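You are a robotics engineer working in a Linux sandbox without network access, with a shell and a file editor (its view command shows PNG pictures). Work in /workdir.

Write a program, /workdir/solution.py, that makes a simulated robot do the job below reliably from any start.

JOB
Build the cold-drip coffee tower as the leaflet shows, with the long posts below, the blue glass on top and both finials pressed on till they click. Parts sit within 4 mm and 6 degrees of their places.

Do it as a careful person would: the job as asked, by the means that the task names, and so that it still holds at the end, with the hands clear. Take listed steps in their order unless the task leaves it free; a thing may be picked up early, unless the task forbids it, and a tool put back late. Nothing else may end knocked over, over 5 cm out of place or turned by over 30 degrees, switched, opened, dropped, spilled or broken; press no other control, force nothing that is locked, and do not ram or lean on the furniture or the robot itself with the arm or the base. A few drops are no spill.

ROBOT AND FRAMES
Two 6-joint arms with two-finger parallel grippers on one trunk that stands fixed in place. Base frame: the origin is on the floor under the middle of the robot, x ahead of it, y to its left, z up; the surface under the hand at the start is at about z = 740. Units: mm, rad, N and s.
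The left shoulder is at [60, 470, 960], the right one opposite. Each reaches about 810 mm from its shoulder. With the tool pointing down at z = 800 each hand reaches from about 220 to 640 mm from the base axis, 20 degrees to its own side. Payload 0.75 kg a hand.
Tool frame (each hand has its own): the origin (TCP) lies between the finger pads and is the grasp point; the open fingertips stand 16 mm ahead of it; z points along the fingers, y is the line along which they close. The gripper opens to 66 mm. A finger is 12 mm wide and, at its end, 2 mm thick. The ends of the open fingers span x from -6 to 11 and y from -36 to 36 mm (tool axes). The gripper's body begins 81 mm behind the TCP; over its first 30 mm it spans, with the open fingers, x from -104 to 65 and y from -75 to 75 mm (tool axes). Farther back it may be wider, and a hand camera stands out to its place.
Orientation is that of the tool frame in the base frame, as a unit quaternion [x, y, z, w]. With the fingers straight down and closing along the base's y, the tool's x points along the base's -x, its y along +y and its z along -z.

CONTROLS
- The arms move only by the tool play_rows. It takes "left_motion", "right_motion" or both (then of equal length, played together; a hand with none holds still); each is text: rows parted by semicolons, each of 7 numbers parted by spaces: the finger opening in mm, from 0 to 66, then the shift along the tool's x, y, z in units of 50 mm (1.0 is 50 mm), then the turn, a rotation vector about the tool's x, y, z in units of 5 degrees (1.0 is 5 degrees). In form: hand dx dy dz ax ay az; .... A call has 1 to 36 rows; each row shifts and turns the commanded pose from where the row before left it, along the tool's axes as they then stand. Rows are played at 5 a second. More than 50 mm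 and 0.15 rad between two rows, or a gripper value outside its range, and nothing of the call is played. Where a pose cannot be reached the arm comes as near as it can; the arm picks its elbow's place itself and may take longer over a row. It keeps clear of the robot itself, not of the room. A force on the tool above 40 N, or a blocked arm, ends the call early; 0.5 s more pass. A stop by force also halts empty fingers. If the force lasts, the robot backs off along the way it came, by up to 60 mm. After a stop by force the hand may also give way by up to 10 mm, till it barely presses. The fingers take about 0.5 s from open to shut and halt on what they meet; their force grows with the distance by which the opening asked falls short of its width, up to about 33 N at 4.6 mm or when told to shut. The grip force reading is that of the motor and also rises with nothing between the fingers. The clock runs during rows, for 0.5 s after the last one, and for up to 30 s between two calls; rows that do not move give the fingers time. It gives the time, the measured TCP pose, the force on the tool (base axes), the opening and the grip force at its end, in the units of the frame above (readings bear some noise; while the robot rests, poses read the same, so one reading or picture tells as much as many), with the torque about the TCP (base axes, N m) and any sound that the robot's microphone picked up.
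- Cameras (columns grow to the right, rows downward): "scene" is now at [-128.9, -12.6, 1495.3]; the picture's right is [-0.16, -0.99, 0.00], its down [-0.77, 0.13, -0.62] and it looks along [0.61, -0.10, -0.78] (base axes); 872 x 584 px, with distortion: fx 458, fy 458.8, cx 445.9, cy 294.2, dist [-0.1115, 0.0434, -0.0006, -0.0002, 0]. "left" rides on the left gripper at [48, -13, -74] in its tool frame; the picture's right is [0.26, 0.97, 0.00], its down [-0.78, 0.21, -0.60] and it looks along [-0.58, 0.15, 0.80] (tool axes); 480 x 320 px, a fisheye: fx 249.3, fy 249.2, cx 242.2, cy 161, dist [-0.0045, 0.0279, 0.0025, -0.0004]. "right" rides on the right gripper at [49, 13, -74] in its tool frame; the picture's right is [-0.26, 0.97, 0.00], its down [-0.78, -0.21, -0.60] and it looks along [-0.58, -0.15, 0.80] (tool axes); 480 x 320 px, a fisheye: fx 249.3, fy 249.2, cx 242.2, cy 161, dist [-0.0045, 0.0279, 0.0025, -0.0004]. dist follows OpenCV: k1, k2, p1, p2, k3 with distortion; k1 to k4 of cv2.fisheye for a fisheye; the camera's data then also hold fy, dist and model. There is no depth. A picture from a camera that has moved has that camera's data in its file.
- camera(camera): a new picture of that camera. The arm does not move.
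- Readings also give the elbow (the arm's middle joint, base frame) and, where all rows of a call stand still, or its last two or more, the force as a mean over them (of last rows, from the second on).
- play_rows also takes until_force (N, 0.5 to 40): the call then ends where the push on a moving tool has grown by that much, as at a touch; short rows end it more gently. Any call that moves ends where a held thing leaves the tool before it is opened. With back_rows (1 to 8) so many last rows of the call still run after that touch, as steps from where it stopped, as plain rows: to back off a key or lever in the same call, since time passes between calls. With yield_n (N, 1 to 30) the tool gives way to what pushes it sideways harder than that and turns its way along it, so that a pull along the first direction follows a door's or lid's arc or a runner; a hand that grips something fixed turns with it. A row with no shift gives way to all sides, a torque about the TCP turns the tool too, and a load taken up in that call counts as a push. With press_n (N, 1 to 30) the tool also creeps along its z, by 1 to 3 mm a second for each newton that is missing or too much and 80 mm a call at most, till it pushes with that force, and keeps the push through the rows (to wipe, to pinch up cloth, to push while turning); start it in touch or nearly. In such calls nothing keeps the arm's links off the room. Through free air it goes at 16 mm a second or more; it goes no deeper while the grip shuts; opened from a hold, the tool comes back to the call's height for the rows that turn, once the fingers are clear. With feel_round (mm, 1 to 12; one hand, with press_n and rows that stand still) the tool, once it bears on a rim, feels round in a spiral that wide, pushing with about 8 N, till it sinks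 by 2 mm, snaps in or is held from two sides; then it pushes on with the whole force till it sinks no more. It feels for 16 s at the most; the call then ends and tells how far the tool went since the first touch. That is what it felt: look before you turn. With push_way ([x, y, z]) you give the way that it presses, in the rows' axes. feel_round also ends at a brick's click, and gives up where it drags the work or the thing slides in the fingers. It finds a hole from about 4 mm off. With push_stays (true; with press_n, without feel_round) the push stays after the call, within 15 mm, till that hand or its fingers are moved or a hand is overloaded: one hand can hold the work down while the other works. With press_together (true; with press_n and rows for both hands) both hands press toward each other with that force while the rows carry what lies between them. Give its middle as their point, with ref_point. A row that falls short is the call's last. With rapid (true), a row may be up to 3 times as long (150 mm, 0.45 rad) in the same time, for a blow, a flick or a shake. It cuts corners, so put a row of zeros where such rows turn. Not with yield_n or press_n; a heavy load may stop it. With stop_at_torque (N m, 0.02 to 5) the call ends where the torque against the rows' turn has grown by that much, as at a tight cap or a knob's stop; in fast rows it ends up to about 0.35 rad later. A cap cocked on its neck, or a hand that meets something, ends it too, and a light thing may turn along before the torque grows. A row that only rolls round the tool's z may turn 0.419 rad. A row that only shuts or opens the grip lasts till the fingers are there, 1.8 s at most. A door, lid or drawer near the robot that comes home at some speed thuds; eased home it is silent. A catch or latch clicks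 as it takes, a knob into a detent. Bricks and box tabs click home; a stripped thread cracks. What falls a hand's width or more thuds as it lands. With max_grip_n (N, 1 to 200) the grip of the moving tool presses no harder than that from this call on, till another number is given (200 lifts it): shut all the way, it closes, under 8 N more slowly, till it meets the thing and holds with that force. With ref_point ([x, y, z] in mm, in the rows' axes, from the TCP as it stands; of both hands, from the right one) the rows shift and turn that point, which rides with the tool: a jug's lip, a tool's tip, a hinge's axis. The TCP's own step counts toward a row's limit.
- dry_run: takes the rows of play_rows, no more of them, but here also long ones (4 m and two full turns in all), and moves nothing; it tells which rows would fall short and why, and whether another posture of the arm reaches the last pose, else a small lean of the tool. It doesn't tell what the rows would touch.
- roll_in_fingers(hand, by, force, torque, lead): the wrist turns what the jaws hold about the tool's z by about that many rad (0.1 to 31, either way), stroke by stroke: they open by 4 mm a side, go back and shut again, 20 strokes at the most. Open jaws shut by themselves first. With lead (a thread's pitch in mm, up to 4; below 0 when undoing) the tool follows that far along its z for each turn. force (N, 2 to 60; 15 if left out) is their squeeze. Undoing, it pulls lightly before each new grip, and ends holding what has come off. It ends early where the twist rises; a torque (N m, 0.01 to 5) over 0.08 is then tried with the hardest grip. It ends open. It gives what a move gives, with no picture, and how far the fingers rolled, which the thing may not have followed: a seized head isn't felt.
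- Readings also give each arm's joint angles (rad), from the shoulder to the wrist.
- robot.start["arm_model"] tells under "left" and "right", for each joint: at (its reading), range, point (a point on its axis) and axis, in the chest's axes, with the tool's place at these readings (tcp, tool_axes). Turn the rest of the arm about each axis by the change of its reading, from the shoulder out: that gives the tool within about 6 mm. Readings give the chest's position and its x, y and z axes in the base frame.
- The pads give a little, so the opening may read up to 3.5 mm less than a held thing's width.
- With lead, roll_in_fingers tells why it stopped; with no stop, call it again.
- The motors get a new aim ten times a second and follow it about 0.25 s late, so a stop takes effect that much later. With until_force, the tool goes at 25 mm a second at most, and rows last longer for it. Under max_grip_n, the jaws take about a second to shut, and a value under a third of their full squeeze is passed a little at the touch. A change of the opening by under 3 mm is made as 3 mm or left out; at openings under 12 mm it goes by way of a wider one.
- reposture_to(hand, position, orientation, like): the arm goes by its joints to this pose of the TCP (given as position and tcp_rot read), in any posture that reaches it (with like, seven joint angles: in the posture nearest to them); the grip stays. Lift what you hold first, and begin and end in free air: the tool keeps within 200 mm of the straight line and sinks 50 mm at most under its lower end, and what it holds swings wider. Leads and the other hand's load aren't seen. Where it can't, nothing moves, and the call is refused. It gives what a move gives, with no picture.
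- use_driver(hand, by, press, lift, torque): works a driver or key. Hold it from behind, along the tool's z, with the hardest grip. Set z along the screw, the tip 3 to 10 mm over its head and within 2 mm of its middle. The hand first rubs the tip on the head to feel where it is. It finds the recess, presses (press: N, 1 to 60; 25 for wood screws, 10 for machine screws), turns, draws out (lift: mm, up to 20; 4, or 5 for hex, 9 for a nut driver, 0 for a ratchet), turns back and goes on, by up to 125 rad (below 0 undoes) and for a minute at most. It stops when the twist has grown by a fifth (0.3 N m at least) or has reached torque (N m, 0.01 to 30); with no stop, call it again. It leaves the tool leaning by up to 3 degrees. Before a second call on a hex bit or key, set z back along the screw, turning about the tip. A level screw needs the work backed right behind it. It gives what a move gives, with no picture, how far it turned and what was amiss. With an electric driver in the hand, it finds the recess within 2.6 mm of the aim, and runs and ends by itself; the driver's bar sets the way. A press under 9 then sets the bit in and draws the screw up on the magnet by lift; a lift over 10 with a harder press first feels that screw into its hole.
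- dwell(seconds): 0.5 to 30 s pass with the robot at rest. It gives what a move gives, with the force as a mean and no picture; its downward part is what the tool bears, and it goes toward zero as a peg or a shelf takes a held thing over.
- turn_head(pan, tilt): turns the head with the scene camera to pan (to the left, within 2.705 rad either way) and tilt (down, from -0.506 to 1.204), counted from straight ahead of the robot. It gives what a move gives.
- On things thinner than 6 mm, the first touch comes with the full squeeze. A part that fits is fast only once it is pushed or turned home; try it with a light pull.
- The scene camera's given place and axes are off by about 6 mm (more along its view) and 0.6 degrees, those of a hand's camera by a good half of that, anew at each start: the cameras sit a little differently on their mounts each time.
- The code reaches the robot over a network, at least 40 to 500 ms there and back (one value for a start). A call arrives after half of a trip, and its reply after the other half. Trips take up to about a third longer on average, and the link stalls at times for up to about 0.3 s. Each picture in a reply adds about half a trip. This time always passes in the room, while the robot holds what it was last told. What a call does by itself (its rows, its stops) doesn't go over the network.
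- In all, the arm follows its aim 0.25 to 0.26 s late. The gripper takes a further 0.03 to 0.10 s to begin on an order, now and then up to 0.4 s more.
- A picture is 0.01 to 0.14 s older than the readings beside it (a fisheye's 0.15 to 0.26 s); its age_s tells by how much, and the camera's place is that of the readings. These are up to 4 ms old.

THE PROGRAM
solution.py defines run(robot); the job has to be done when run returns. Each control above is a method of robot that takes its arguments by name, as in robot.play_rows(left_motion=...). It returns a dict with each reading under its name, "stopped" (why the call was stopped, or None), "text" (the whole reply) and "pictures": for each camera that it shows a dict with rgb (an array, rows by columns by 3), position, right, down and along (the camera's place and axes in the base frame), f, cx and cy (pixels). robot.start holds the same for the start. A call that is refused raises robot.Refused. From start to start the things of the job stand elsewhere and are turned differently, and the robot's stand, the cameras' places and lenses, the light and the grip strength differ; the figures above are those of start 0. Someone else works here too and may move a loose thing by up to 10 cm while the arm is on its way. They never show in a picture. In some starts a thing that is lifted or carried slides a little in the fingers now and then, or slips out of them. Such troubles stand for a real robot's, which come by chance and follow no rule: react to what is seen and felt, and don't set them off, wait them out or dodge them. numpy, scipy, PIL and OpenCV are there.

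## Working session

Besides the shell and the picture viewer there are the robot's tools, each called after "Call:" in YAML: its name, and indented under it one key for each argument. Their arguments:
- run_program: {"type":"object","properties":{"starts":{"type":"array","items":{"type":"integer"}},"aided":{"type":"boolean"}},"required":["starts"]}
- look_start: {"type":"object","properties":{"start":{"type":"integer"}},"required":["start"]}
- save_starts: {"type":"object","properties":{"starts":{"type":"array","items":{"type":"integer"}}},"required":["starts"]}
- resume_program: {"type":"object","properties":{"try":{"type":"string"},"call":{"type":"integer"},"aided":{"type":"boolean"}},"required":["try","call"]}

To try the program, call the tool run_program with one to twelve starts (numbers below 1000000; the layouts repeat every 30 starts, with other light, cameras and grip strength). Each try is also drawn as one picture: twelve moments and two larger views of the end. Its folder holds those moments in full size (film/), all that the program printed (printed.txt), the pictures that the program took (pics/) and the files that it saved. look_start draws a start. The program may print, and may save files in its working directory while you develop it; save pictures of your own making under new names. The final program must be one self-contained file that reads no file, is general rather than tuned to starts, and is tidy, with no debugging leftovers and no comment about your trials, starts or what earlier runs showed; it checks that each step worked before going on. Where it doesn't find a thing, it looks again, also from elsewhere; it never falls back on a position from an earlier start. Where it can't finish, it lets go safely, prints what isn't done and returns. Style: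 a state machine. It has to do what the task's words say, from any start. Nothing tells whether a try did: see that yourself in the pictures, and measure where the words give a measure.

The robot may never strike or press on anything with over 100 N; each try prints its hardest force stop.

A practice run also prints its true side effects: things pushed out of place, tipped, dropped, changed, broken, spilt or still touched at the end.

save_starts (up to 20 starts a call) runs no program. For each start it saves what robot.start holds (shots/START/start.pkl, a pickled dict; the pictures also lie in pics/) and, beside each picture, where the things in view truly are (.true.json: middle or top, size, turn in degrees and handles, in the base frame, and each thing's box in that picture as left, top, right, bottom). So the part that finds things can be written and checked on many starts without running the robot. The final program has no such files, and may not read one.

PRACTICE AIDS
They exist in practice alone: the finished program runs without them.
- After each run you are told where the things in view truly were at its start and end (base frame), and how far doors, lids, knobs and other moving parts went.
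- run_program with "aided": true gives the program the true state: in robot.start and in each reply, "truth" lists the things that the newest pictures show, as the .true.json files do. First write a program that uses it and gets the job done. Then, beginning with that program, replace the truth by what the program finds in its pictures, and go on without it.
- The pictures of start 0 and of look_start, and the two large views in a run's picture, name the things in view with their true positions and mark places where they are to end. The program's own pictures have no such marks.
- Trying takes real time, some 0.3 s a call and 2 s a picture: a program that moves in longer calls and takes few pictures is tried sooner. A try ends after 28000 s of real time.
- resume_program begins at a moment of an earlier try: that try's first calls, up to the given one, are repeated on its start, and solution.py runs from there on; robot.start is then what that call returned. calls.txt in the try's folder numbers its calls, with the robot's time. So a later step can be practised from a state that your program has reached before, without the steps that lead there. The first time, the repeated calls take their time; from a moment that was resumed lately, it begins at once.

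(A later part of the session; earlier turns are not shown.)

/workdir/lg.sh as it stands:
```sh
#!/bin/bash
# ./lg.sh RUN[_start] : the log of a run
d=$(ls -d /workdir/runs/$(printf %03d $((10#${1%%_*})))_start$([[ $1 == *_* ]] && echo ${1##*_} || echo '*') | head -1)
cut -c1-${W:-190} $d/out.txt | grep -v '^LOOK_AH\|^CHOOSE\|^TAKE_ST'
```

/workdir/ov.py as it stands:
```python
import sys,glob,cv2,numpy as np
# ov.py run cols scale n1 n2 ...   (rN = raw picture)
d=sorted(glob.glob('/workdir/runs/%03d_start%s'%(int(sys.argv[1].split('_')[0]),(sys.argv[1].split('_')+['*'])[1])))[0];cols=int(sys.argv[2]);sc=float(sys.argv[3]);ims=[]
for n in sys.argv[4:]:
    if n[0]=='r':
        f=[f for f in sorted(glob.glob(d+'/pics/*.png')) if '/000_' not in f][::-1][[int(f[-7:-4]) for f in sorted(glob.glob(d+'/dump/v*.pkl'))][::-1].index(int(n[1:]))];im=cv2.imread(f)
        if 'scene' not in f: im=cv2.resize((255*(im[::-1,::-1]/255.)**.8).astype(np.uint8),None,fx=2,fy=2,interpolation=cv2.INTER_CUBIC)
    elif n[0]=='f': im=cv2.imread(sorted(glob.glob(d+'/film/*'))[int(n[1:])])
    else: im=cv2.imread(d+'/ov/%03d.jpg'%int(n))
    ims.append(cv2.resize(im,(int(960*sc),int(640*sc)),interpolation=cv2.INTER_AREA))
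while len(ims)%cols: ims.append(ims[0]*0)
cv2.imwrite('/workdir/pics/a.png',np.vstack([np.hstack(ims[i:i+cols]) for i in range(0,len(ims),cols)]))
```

View /workdir/runs/049_start70/film.png

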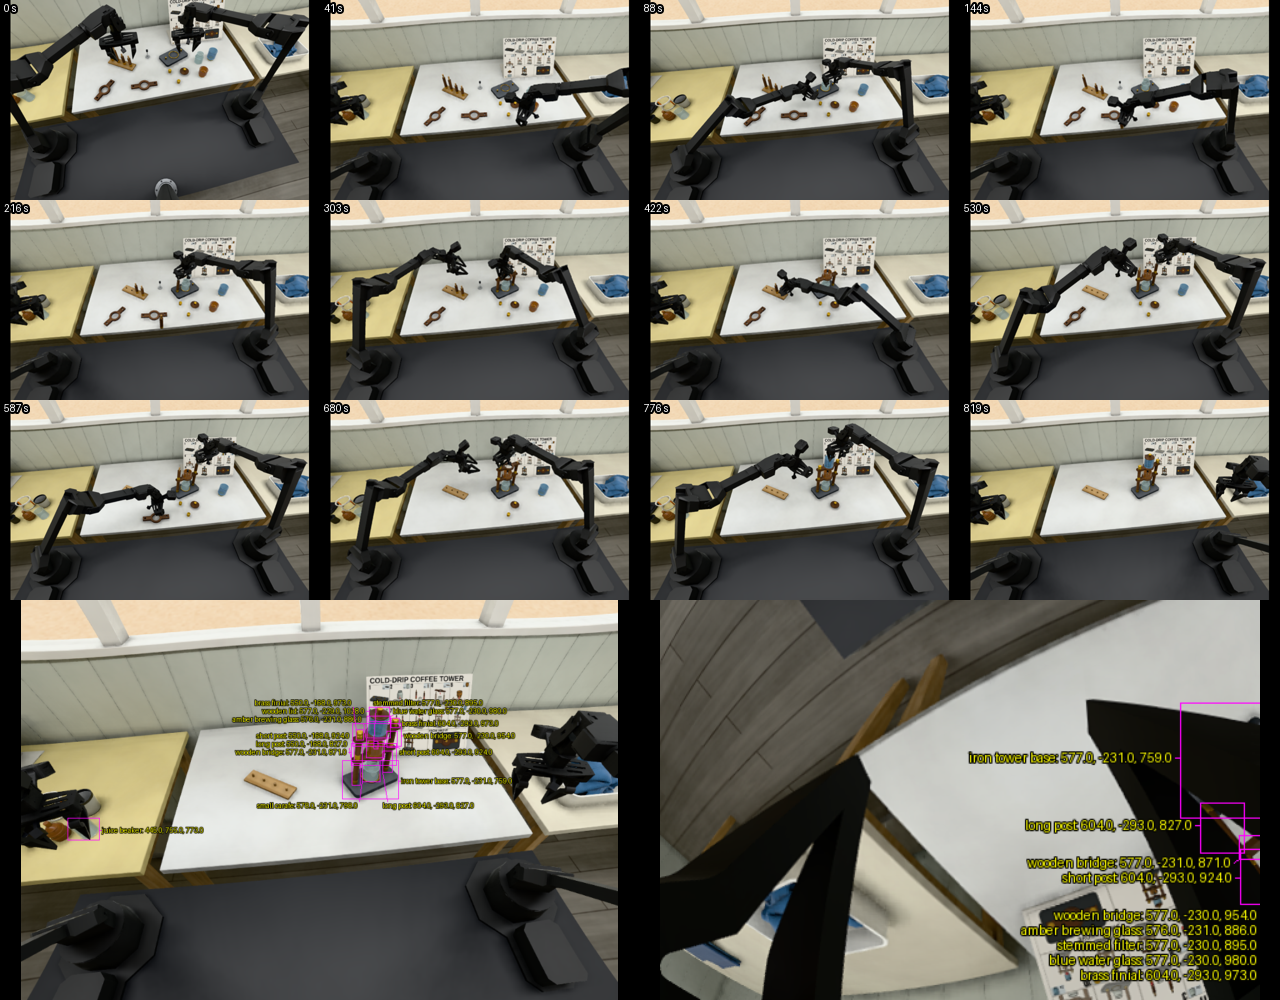

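```bash
cd /workdir && W=150 ./lg.sh 49_73 | awk '/APPROACH \[1\]/{f=1} /INSPECT \[1\]/{f=0} f' | sed 's/ sig \[[^]]*\]//; s/| mean.*//; s/ w [0-9.]* g [0-9]*//' | head -130; cat src/55_drive.py
```

```text
APPROACH [1] call 44 t 98 real 291 long post right pitch 50 w 19 side 1 stop None at [539.6  65.5 749.7]
   45 117s mv L to [ 230.  520. 1020.] err [ 1.1 -0.4 -0.4] dq [ 7  4 -1 -3 -2 10] F [4 1 2]
   46 120s mv R to [518.  26. 875.] err [-0.9  1.8  1.6] dq [ 3 -1  0  8 -3 -5] F [-6 -5  1]
   47 look R long  98 
   48 123s mv R to [529.  46. 855.] err [ 0.1 -0.   0.4] dq [ 1 -2  4  3 -6 -9] F [-9 -8  1]
   49 look R long  97 
   50 125s mv R to [538.  63. 839.] err [0.1 0.4 1.3] dq [ 0  0 -5  1  5 -1] F [-10  -9   2]
GRASP [1] call 50 t 125 real 328 
   52 129s mv R to [538.  64. 882.] err [-0.1  0.3  2.9] dq [  0  -7   8  14  -8 -13] F [ 0  0 -4]
   53 look R long  74 
CARRY [1] call 53 t 129 real 339 
   54 135s mv L to [318. -78. 890.] err [ 0.2 -1.5 -1.4] dq [  3   9 -11  -6   8   1] F [ 0 -2  2]
   55 140s mv R to [ 457. -198.  890.] err [ 0.3 -0.2  0.9] dq [-2 -5  6  4 -5  1] F [1 0 1]
ALIGN [1] call 55 t 140 real 361 
   56 look R long  74 off [ 1.7 -1.5 39.7] (2.2) lean 1.6 inhand [ 2.5  0.2 -1.3] 
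   57 look L long  94 off [ 1.2 -1.1 39.7] (1.7) lean 1.3 inhand [ 2.4  0.2 -1.1] 
   58 144s mv R to [ 457. -198.  876.] err [-0.8  0.  -2.2] dq [ 1  4  1 -1  0  1] F [-5 -2  1]
   59 look R long  74 off [-1.3  1.4 22. ] (1.9) lean 0.5 inhand [ 2.5  0.2 -1.1] 
   60 look L long  94 off [-1.4  1.4 22. ] (2.0) lean 0.5 inhand [ 2.4  0.2 -1. ] 
   61 149s mv R to [ 458. -198.  876.] err [ 0.6 -0.7  0.8] dq [-3 -3  4  3 -3  0] F [2 0 2]
   62 look R long  73 off [ 0.5  1.3 25. ] (1.3) lean 0.1 inhand [ 2.5  0.2 -1.1] 
   63 look L long  93 off [ 0.3  1.5 25.1] (1.5) lean 0.2 inhand [ 2.4  0.2 -0.9] 
INSERT [1] call 63 t 149 real 393 
   64 152s mv R to [ 457. -198.  861.] err [ 1.3 -0.2  7.8] dq [ -5 -12   1  12   7  11] F [ 1  0 12]
   65 look R long  74 off [ 0.4  1.4 16.9] (1.5) lean 0.6 inhand [ 2.7  0.2 -1.1] 
   66 look L long  93 off [ 0.3  1.8 17. ] (1.9) lean 0.7 inhand [ 2.5  0.1 -0.9] 
   67 156s mv R to [ 457. -198.  856.] err [ 1.5  1.3 12.5] dq [ -3 -16  -8  15  15  19] F [ 3  0 15]
   68 look R long  80 off [ 0.7  1.3 16.9] (1.5) lean 0.8 inhand [ 2.5  0.2 -1.1] 
   69 look L long  93 off [ 0.3  2.2 17. ] (2.2) lean 0.7 inhand [ 2.1  0.1 -0.7] 
WITHDRAW [1] call 69 t 156 real 417 
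   70 159s mv R to [ 459. -195.  891.] err [0.4 0.3 0.4] dq [ 0  3 -5  3  3 -3] F [-1  0 -5]
ALIGN [1] call 70 t 159 real 421 
   71 look R long  78 off [ 1.7  2.2 40.5] (2.8) lean 1.3 inhand [ 1.8  0.1 -1.2] 
   72 look L long  93 off [ 1.4  3.1 40.6] (3.4) lean 1.0 inhand [ 1.4 -0.  -0.9] 
   73 162s mv R to [ 458. -199.  875.] err [0.4 0.8 1. ] dq [ 1  2 -7  2  4  2] F [2 0 2]
   74 look R long  80 off [ 0.6  1.7 24.9] (1.8) lean 0.0 inhand [ 1.7  0.  -1. ] 
   75 look L long  91 off [ 0.4  2.  25. ] (2.1) lean 0.1 inhand [ 1.6  0.  -0.9] 
   76 167s mv R to [ 457. -199.  875.] err [-0.6 -0.6 -0.4] dq [ 0 -4  8 -2 -5 -3] F [-2  0  2]
   77 look R long  75 off [-0.3  0.4 23.7] (0.4) lean 0.2 inhand [ 1.7  0.1 -1. ] 
   78 look L long  96 off [-0.3  0.6 23.7] (0.6) lean 0.1 inhand [ 1.6  0.  -0.9] 
INSERT [1] call 78 t 167 real 449 
   79 170s mv R to [ 457. -198.  860.] err [ 0.7 -0.6  8.3] dq [ -4 -18   7   8   3  13] F [-1 -2 12]
   80 look R long  81 off [ 0.9  0.4 17.5] (1.0) lean 0.2 inhand [ 1.9  0.1 -1.2] 
   81 look L long  92 off [ 0.6  1.2 17.5] (1.4) lean 0.2 inhand [ 1.6 -0.  -0.8] 
   82 174s mv R to [ 457. -199.  855.] err [ 2.2  1.4 12.8] dq [ -2 -20  -5  13   9  26] F [-10  -4  16]
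   83 look R long  78 off [ 0.9  1.7 17.1] (1.9) lean 1.0 inhand [ 2.   0.1 -1.1] 
   84 look L long  93 off [ 0.6  2.3 17.2] (2.3) lean 1.1 inhand [ 1.8  0.  -0.9] 
WITHDRAW [1] call 84 t 174 real 474 
   85 178s mv R to [ 459. -196.  890.] err [ 0.4 -0.2  0.6] dq [-1  5 -9  2  9  0] F [ 0  0 -5]
ALIGN [1] call 85 t 178 real 478 
   86 look R long  80 off [ 2.1  2.4 40. ] (3.2) lean 0.7 inhand [ 2.2  0.1 -1.4] 
   87 look L long  97 off [ 2.   2.8 40.2] (3.5) lean 0.7 inhand [ 2.   0.  -1.2] 
   88 181s mv R to [ 457. -198.  875.] err [-0.5  0.6 -1. ] dq [ 2 -1  5 -1 -6  0] F [3 0 2]
   89 look R long  80 off [-0.5  1.4 23.2] (1.5) lean 0.1 inhand [ 2.1  0.1 -1.3] 
   90 look L long  91 off [-0.6  1.6 23.3] (1.7) lean 0.1 inhand [ 2.   0.1 -1.2] 
INSERT [1] call 90 t 181 real 497 
   91 185s mv R to [ 457. -198.  860.] err [0.6 0.2 8.1] dq [ -3 -14   2  10   7  17] F [-4 -1 11]
   92 look R long  78 off [ 0.2  1.6 17.3] (1.6) lean 0.2 inhand [ 2.1  0.1 -1.4] 
   93 look L long  97 off [-0.1  2.1 17.3] (2.1) lean 0.4 inhand [ 1.8  0.1 -1.2] 
   94 189s mv R to [ 457. -199.  855.] err [ 1.1  0.6 13. ] dq [ -5 -20   1  20  14  24] F [-7 -3 17]
   95 look R long  82 off [ 0.7  1.7 17.5] (1.8) lean 0.1 inhand [ 1.7  0.1 -1.3] 
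   96 look L long  93 off [ 0.2  2.4 17.6] (2.4) lean 0.3 inhand [ 1.4 -0.  -1. ] 
WITHDRAW [1] call 96 t 189 real 520 
   97 192s mv R to [ 458. -197.  890.] err [1.  0.1 1.2] dq [ -1   4 -10   2   8  -3] F [ 0  0 -4]
ALIGN [1] call 97 t 192 real 525 
   98 look R long  82 off [ 1.3  2.5 40.7] (2.9) lean 0.1 inhand [ 1.4  0.  -1.2] 
   99 look L long  91 off [ 1.1  3.3 40.9] (3.5) lean 0.3 inhand [ 1.  -0.1 -0.9] 
   100 196s mv R to [ 458. -199.  874.] err [ 0.9 -0.  -0.1] dq [-1  3 -4  2  1  2] F [-1 -1  2]
   101 look R long  80 off [ 0.2  0.8 23.7] (0.8) lean 0.2 inhand [ 1.1 -0.1 -1. ] 
   102 look L long  95 off [ 0.1  1.  23.8] (1.0) lean 0.2 inhand [ 1.1 -0.1 -0.9] 
INSERT [1] call 102 t 196 real 541 
   103 199s mv R to [ 458. -199.  860.] err [ 1.4 -0.5  8.5] dq [ -6 -14   2  13   7  10] F [-4 -2 12]
   104 look R long  79 off [ 1.5  1.  17.3] (1.8) lean 0.8 inhand [ 1.8  0.1 -1.3] 
   105 look L long  93 off [ 1.2  1.5 17.4] (1.9) lean 1.0 inhand [ 1.6  0.  -1. ] 
   106 203s mv R to [ 457. -199.  855.] err [ 0.6  1.8 12.6] dq [ -1 -17  -4  18  16  16] F [-8 -3 15]
   107 look R long  82 off [ 1.4  1.6 16.8] (2.1) lean 0.7 inhand [ 2.   0.1 -1.4] 
   108 look L long  92 off [ 1.2  2.  16.9] (2.3) lean 0.6 inhand [ 1.8  0.1 -1.1] 
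WITHDRAW [1] call 108 t 203 real 562 
## trouble: the long post does not go in
RECOVER [1] call 108 t 203 real 562 
   109 207s mv R to [ 458. -196.  890.] err [ 0.5 -0.1  3.5] dq [ 0 -3 -7  0  8  2] F [ 5  1 -4]
   110 look R long  76 off [ 3.2  1.5 43.2] (3.6) lean 1.8 inhand [ 1.4  0.1 -1.6] 
   111 look S long  85 off [ 2.4  2.8 43.3] (3.7) lean 1.3 inhand [ 0.8 -0.1 -1. ] 
      find bridge scene fallen False was [388.  145.1 740. ] 2 -> 2 False cpu 0.4
COMB [1] call 111 t 207 real 575 
   112 212s mv L to [347. 176. 900.] err [-0.1  0.  -0.1] dq [ 0 -2  3  1 -4  1] F [ 5 -6 -2]
   113 look L long  -1 off [ 3.   2.  44.9] (3.6) lean 1.5 inhand [ 0.9 -0.1 -1. ] 
      find bridge left fallen True was [388.  145.2 740. ] 100 -> 100 False cpu 0.0
   114 look S long  83 off [ 2.5  2.7 45. ] (3.7) lean 1.3 inhand [ 0.5 -0.2 -0.6] 
REGAIN [1] call 114 t 212 real 590 
CARRY [1] call 114 t 212 real 590 
   115 218s mv L to [ 430. -111.  826.] err [-1.  -1.7  2.5] dq [ 3 -2 -1  4 -2 -4] F [-6  7  2]
   116 224s mv R to [ 454. -200.  889.] err [ 1.3  1.2 -0. ] dq [  1   3  -9   8  10 -10] F [1 1 3]
ALIGN [1] call 116 t 224 real 607 
   117 look R long  76 off [-1.1 -0.4 39. ] (1.2) lean 1.4 inhand [ 1.3 -0.  -1. ] 
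   118 look L long  96 off [ 2.5  1.2 39.2] (2.8) lean 1.0 inhand [ 0.6 -0.2 -0.1] 
   119 227s mv R to [ 454. -200.  874.] err [0.4 0.7 0.8] dq [ -1  -1  -2 -11   1   9] F [0 0 2]
   120 look R long  82 off [-0.5  0.9 24.8] (1.0) lean 0.1 inhand [ 0.7 -0.2 -0.2] 
   121 look L long  93 off [-0.4  0.9 24.8] (1.0) lean 0.0 inhand [ 0.5 -0.2 -0.1] 
INSERT [1] call 121 t 227 real 621 
   122 231s mv R to [ 453. -200.  859.] err [ 0.8 -0.3 -0.1] dq [-1  2 -1  0 -1  0] F [2 0 3]
   123 look R long  79 off [-2.6 -1.   8.6] (2.8) lean 0.9 inhand [ 1.4 -0.  -1. ] 
   124 look L long  89 off [-0.4 -0.1  8.8] (0.5) lean 0.2 inhand [ 0.6 -0.2 -0.2] 
   125 234s mv R to [ 454. -200.  849.] err [1.  0.1 0.4] dq [ 0  1 -2  5 -2 -6] F [1 1 4]
   126 look R long  75 off [-2.  -1.2 -1.1] (2.3) lean 1.2 inhand [ 1.3 -0.  -0.8] 
   127 look L long  93 off [ 0.2 -0.2 -0.8] (0.3) lean 0.3 inhand [ 0.6 -0.2 -0.3] 
RELEASE [1] call 127 t 234 real 644 
   129 239s mv R to [ 417. -224.  881.] err [ 0.9  0.2 -0.2] dq [ 0  3 -3  6  1 -8] F [ 5  3 -5]

# ---------------------------------------------------------------- moving

class Trouble(Exception):
    """A step went otherwise than planned."""


class Lag:
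    """Learns by how much an arm's joints come to rest beside their aim.

    The unknowns: where the aim truly is (rows only move it), friction, its growth with a joint's load,
    sag under the arm's own weight, and the mass in the hand.
    """

    AIM, LOAD = slice(0, 6), slice(19, 20)
    SAG = np.array([0, 2.6, 2.5, 17, 5, 0]) / 1000       # rad per N m

    def __init__(self, arm):
        self.arm, self.belief = arm, Belief()
        self.belief.slot(np.zeros(6))
        for means, sigmas in (((2.3, 2, 2, 2, 3, 2.5), (1, 1.5, 1.5, 1.2, 1.2, 1.2)), ((1.5, 1.1, 7), (0.5, 0.6, 3)),
                              (1000 * self.SAG[1:5], (0.6, 0.6, 4, 5)), ((0,), (0,))):
            slot = self.belief.slot(np.array(sigmas) / 1000)
            self.belief.mean[slot] = np.array(means) / 1000
        self.doubt_aim([2, 2, 9, 0.015, 0.015, 0.005])

    def doubt_aim(self, sigmas):
        self.belief.loosen(self.AIM, sigmas, lever(self.arm.read_pose.p))

    def load(self, kilograms):
        self.belief.forget(self.LOAD)
        self.belief.mean[self.LOAD] = kilograms
        self.belief.loosen(self.LOAD, [kilograms / 2])

    def rates(self, q, way):
        """How the joints' rest depends on the unknowns; way tells for each joint which way it last moved."""
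        tool, points, axes = self.arm.ideal(q)
        masses = ((0.79, 0.33 * points[1] + 0.67 * points[2], 2), (0.85, 0.3 * points[2] + 0.7 * points[3], 3),
                  (0.7, (points[3] + tool.p) / 2, 6), (1.0, tool.p, 6))
        *links, load = (9.81e-3 * mass * (np.cross(UP, point - points) * axes).sum(1) * (np.arange(6) < joints)
                        for mass, point, joints in masses)
        weight = sum(links)
        return np.c_[self.undo(q) @ lever(-tool.p), -np.diag(way), -np.diag(way * np.abs(weight))[:, 1:4],
                     np.diag(weight)[:, 1:5], load * self.SAG]

    def undo(self, q):
        """The turns of the joints that give the tool a small twist."""
        return np.linalg.pinv(self.arm.jacobian(q) * TURN_LEVER[:, None], rcond=0.02) * TURN_LEVER

    def aim_for(self, q, way):
        return self.arm.ideal(q - self.rates(q, way) @ self.belief.mean)[0]

    def learn(self, q, way, travel):
        """Takes in how the arm missed q; gives the move that puts the aim as reckoned onto the true one."""
        belief, rates, miss = self.belief, self.rates(q, way), np.clip(self.arm.q - q, -0.04, 0.04)
        scatter = self.undo(q) * anyhow(0.6, 0.0015)
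        noise = 0.0017 + 0.001 * min(1, travel / 300) + 0.01 * (np.abs(way) < 1) + 0.05 * (abs(q[4]) < 0.2)
        noise = np.diag(noise ** 2) + scatter @ scatter.T
        surprise = miss @ np.linalg.solve(rates @ belief.cov @ rates.T + noise, miss)
        self.doubt_aim(anyhow(0.1, 0.0002) * np.clip(surprise - 18, 1, 12))
        gain = belief.cov @ rates.T @ np.linalg.inv(rates @ belief.cov @ rates.T + noise)
        belief.mean += gain @ miss
        belief.cov -= gain @ rates @ belief.cov
        correction, belief.mean[self.AIM] = Pose().nudged(belief.mean[self.AIM]), 0
        return correction


class Servo:
    """Plays joint paths of one arm, leading each joint by what holds it back."""

    def __init__(self, robot, world, arm):
        self.robot, self.world, self.arm = robot, world, arm
        self.aim, self.lag, self.way = arm.read_pose, Lag(arm), np.zeros(6)
        self.grip = arm.opening
        self.heard = ""

    def send(self, poses, **options):
        """Plays commanded poses."""
        for first in range(0, len(poses), 36):
            rows = []
            for pose in poses[first:first + 36]:
                step = self.aim.inverse() * pose
                row = np.clip(self.grip, 0, WIDE), *step.p / 50, *turn_vector(step.R) / (5 * DEGREE)
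                rows.append(" ".join(f"{value:.4f}" for value in row))
                self.aim = pose
            reply = self.robot.play_rows(**{self.arm.name + "_motion": ";".join(rows)}, **options)
            self.world.read(reply, self.arm)
            self.heard += str(reply.get("heard") or "")
            halt = reply.get("stopped") or next((key for key in reply if "out of reach" in key), None)
            if halt:
                self.aim, self.way = self.arm.read_pose, np.zeros(6)
                self.lag.doubt_aim(anyhow(8, 0.02))
                raise Trouble(f"the {self.arm.name} arm stopped: {halt}")

    def follow(self, postures, stride=40.0, learn=True, still=1, **options):
        """Goes through the postures, easing in and out; stride gives the millimetres a row, maybe by posture."""
        path = [self.arm.q]
        for q in postures:
            path.extend(np.linspace(path[-1], q, 2 + int(np.abs(q - path[-1]).max() / 0.03))[1:])
        path = np.array(path)
        tools = [self.arm.ideal(q)[0] for q in path]
        stride = np.array([stride(q) for q in path[1:]]) if callable(stride) else stride
        steps = np.abs([a.twist_to(b) for a, b in zip(tools, tools[1:])])
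        rows = np.r_[0, np.cumsum(np.max([np.linalg.norm(steps[:, :3], axis=1) / stride,
                                          np.linalg.norm(steps[:, 3:], axis=1) / np.minimum(stride / 250, 0.13),
                                          np.abs(np.diff(path, axis=0)).max(1) / 0.2], 0) + 1e-9)]
        pace = np.ones(int(rows[-1] + 1.9) + (rows[-1] > 4))
        pace[[0, -1]] = 0.5
        poses, last = [], path[0]
        for mark in np.cumsum(pace) / pace.sum() * rows[-1]:
            q = np.array([np.interp(mark, rows, joint) for joint in path.T])
            self.way = np.clip(self.way + (q - last) / 0.0008, -1, 1)
            poses.append(self.lag.aim_for(q, self.way))
            last = q
        self.send(within_limits(self.aim, poses) + poses[-1:] * still, **options)
        if learn:
            self.aim = self.lag.learn(last, self.way, span(path[0], last)) * self.aim

    def line(self, *targets, **options):
        """Takes the tool along straight lines through the target poses."""
        postures, pose = [self.arm.q], self.arm.pose
        for target in targets:
            twist = pose.twist_to(target)
            for t in np.linspace(0, 1, 2 + int(length(twist[:3]) / 8 + length(twist[3:]) / 0.05))[1:]:
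                postures.append(self.arm.joints(pose.nudged(t * twist), postures[-1]))
                if postures[-1] is None:
                    raise Trouble(f"the {self.arm.name} arm cannot reach along its way")
            pose = target
        self.follow(postures[1:], **options)

    def push(self, target, newtons):
        """Keeps the tool at the target while it bears straight down with about this force."""
        q = self.arm.joints(target, self.arm.q)
        if q is None:
            raise Trouble(f"the {self.arm.name} arm cannot reach where it is to push")
        torques = -self.arm.jacobian(q)[2] * newtons / 1000
        self.way = np.clip(torques / 0.5, -1, 1)
        goal = self.arm.ideal(q - self.lag.rates(q, self.way) @ self.lag.belief.mean + Lag.SAG * torques)[0]
        self.send([self.aim.nudged(self.aim.twist_to(goal) * k / 4) for k in range(1, 5)] + [goal])

    def fingers(self, opening, **options):
        self.grip = opening
        self.send([self.aim] * 2, **options)


def within_limits(start, poses):
    """The poses with others put between them where one row could not bridge the gap."""
    result = []
    for pose in poses:
        twist = start.twist_to(pose)
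        count = 1 + int(max(length(twist[:3]) / 49, length(twist[3:]) / 0.147))
        result += [start.nudged(twist * k / count) for k in range(1, count)] + [pose]
        start = pose
    return result
```

```bash
cd /workdir && sed -n 305,350p src/60_job.py; grep -n "STYLES = " -A16 src/50_plan.py; for r in runs/04[0-9]_start*; do [ -f $r/out.txt ] && echo -n "$(basename $r):$(grep -c '^WITHDRAW' $r/out.txt) "; done; echo; grep -h -B1 '^WITHDRAW' runs/047_*/out.txt runs/049_*/out.txt | grep look | sed 's/ sig \[[^]]*\]//; s/| mean.*//' | head -50
```

```text
    def withdraw(self):
        """Lifts a part that has not gone in, for another try."""
        self.tries += 1
        if self.tries % 4 == 0:
            raise Trouble(f"the {self.part.kind} does not go in")
        self.servos[self.arm].line(self.arm.pose.shifted(
            (self.entry() + HOVER - self.offset()[1]) * UP), stride=6, learn=False)
        self.jostle()
        return self.align

    def press(self):
        """Presses the held finial down until it clicks, or slides in the fingers."""
        self.bear_down(self.arm.pose, (12, 19, 25, 31, 36))
        return self.release

    def release(self):
        self.let_go(self.tower.place(self.side) * self.spin, SEATED, self.world.base)
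        self.tries = 0
        return self.inspect if self.tower.fast(self.part) else self.tamp

    def tamp(self):
        """Presses a finial that has not clicked with the ends of both fingers, each time a little elsewhere."""
        part, arm, servo = self.part, self.arm, self.servos[self.arm]
        if self.find_near(part, arm.camera, ASTRAY) < AGREES or not self.tower.seats(part, self.side):
            return self.inspect
        axes, servo.grip = arm.pose.R, STRADDLE
        nail = NAIL + (1.2 * ((self.tries + 1) % 3 - 1), arm.pad[1], 0)
        for rise in (12, 0):
            touch = Pose(part.pose.out(part.shape.high * UP) - axes @ nail, axes)
            servo.line(touch.shifted(rise * UP), stride=3 + 0.6 * rise, learn=rise > 0, still=2)
            for watcher in self.world.arms * (rise > 0):
                self.look(watcher.camera)
        self.bear_down(touch, (10, 18, 25, 31, 37, 43))
        self.let_go(part.local, SEATED, self.world.base)
        self.tries += 1
        return self.inspect if self.tower.fast(part) or self.tries == 6 else self.tamp

    def inspect(self):
        """Checks with the hands' cameras that the part is home."""
        part, shares = self.part, []
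        for arm in (self.arm, self.world.other(self.arm)):
            shares.append(self.find_near(part, arm.camera, ASTRAY))
            if shares[-1] > 0.7 and self.tower.seats(part, self.side):
                break
        if max(shares) < AGREES:
27:STYLES = {
28-    "carafe": Style(38, 60, WIDE, 2.2, pitch=30, slant=50, mass=0.12),
29-    "long post": Style(84, 19, 36, 1.9, pitch=30),
30-    "short post": Style(54, 19, 36, 1.9, pitch=30),
31-    "bridge": Style(12.5, 28, 44, 1.8, pitch=15),
32-    "amber glass": Style(46, 55, WIDE, 2.2, pitch=30, slant=50, mass=0.12),
33-    "blue glass": Style(60, 58, WIDE, 2.2, pitch=30, slant=50, mass=0.12),
34-    "filter": Style(62, 13, 32, 2.5, lift=70),
35-    "finial": Style(18, 21, 40, 1.6),
36-    "lid": Style(26, 17, 36, 1.9),
37-}
38-
39-
40-class Hold:
41-    """A way to hold a part: the tool's pose in the part's frame, and how much it is to be avoided."""
42-
43-    def __init__(self, style, point, yaw, pitch, width=None, cost=0.0, shy=0.0):
040_start1:0 041_start16:0 041_start17:0 041_start18:1 041_start20:0 041_start21:8 041_start22:0 041_start23:0 041_start24:0 041_start25:1 041_start26:0 041_start27:0 041_start28:0 043_start17:0 044_start17:1 045_start18:0 046_start18:0 047_start32:0 047_start33:0 047_start35:0 047_start38:0 047_start46:0 047_start47:0 047_start48:0 047_start49:0 047_start50:3 047_start51:0 047_start52:0 047_start59:0 048_start10:0 048_start13:0 048_start14:0 048_start8:0 049_start60:0 049_start61:0 049_start62:0 049_start63:1 049_start64:0 049_start65:0 049_start66:1 049_start67:0 049_start68:0 049_start69:0 049_start70:0 049_start73:4 
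   41 look L caraf 93 off [1.5 1.3 3.9] (1.9) lean 0.4 inhand [-0.4 -0.  -1.2] 
   53 look L caraf 94 off [1.4 1.  3.4] (1.7) lean 0.6 inhand [-0.5 -0.  -1.2] 
   65 look L caraf 93 off [1.5 1.7 3.9] (2.2) lean 0.5 inhand [-0.4  0.  -1.2] 
   83 look R long  91 off [ 0.2 -0.3 14.3] (0.3) lean 1.8 inhand [-1.3  0.1  0.2] 
   96 look L long  88 off [ 3.2  2.  17. ] (3.8) lean 1.9 inhand [4.1 0.1 3.8] 
   69 look L long  93 off [ 0.3  2.2 17. ] (2.2) lean 0.7 inhand [ 2.1  0.1 -0.7] 
   84 look L long  93 off [ 0.6  2.3 17.2] (2.3) lean 1.1 inhand [ 1.8  0.  -0.9] 
   96 look L long  93 off [ 0.2  2.4 17.6] (2.4) lean 0.3 inhand [ 1.4 -0.  -1. ] 
   108 look L long  92 off [ 1.2  2.  16.9] (2.3) lean 0.6 inhand [ 1.8  0.1 -1.1] 
```

```bash
cd /workdir && export OMP_NUM_THREADS=1 && python3 ov.py 49_73 2 0.9 80 81 123 124
```

```text
(no output)
```

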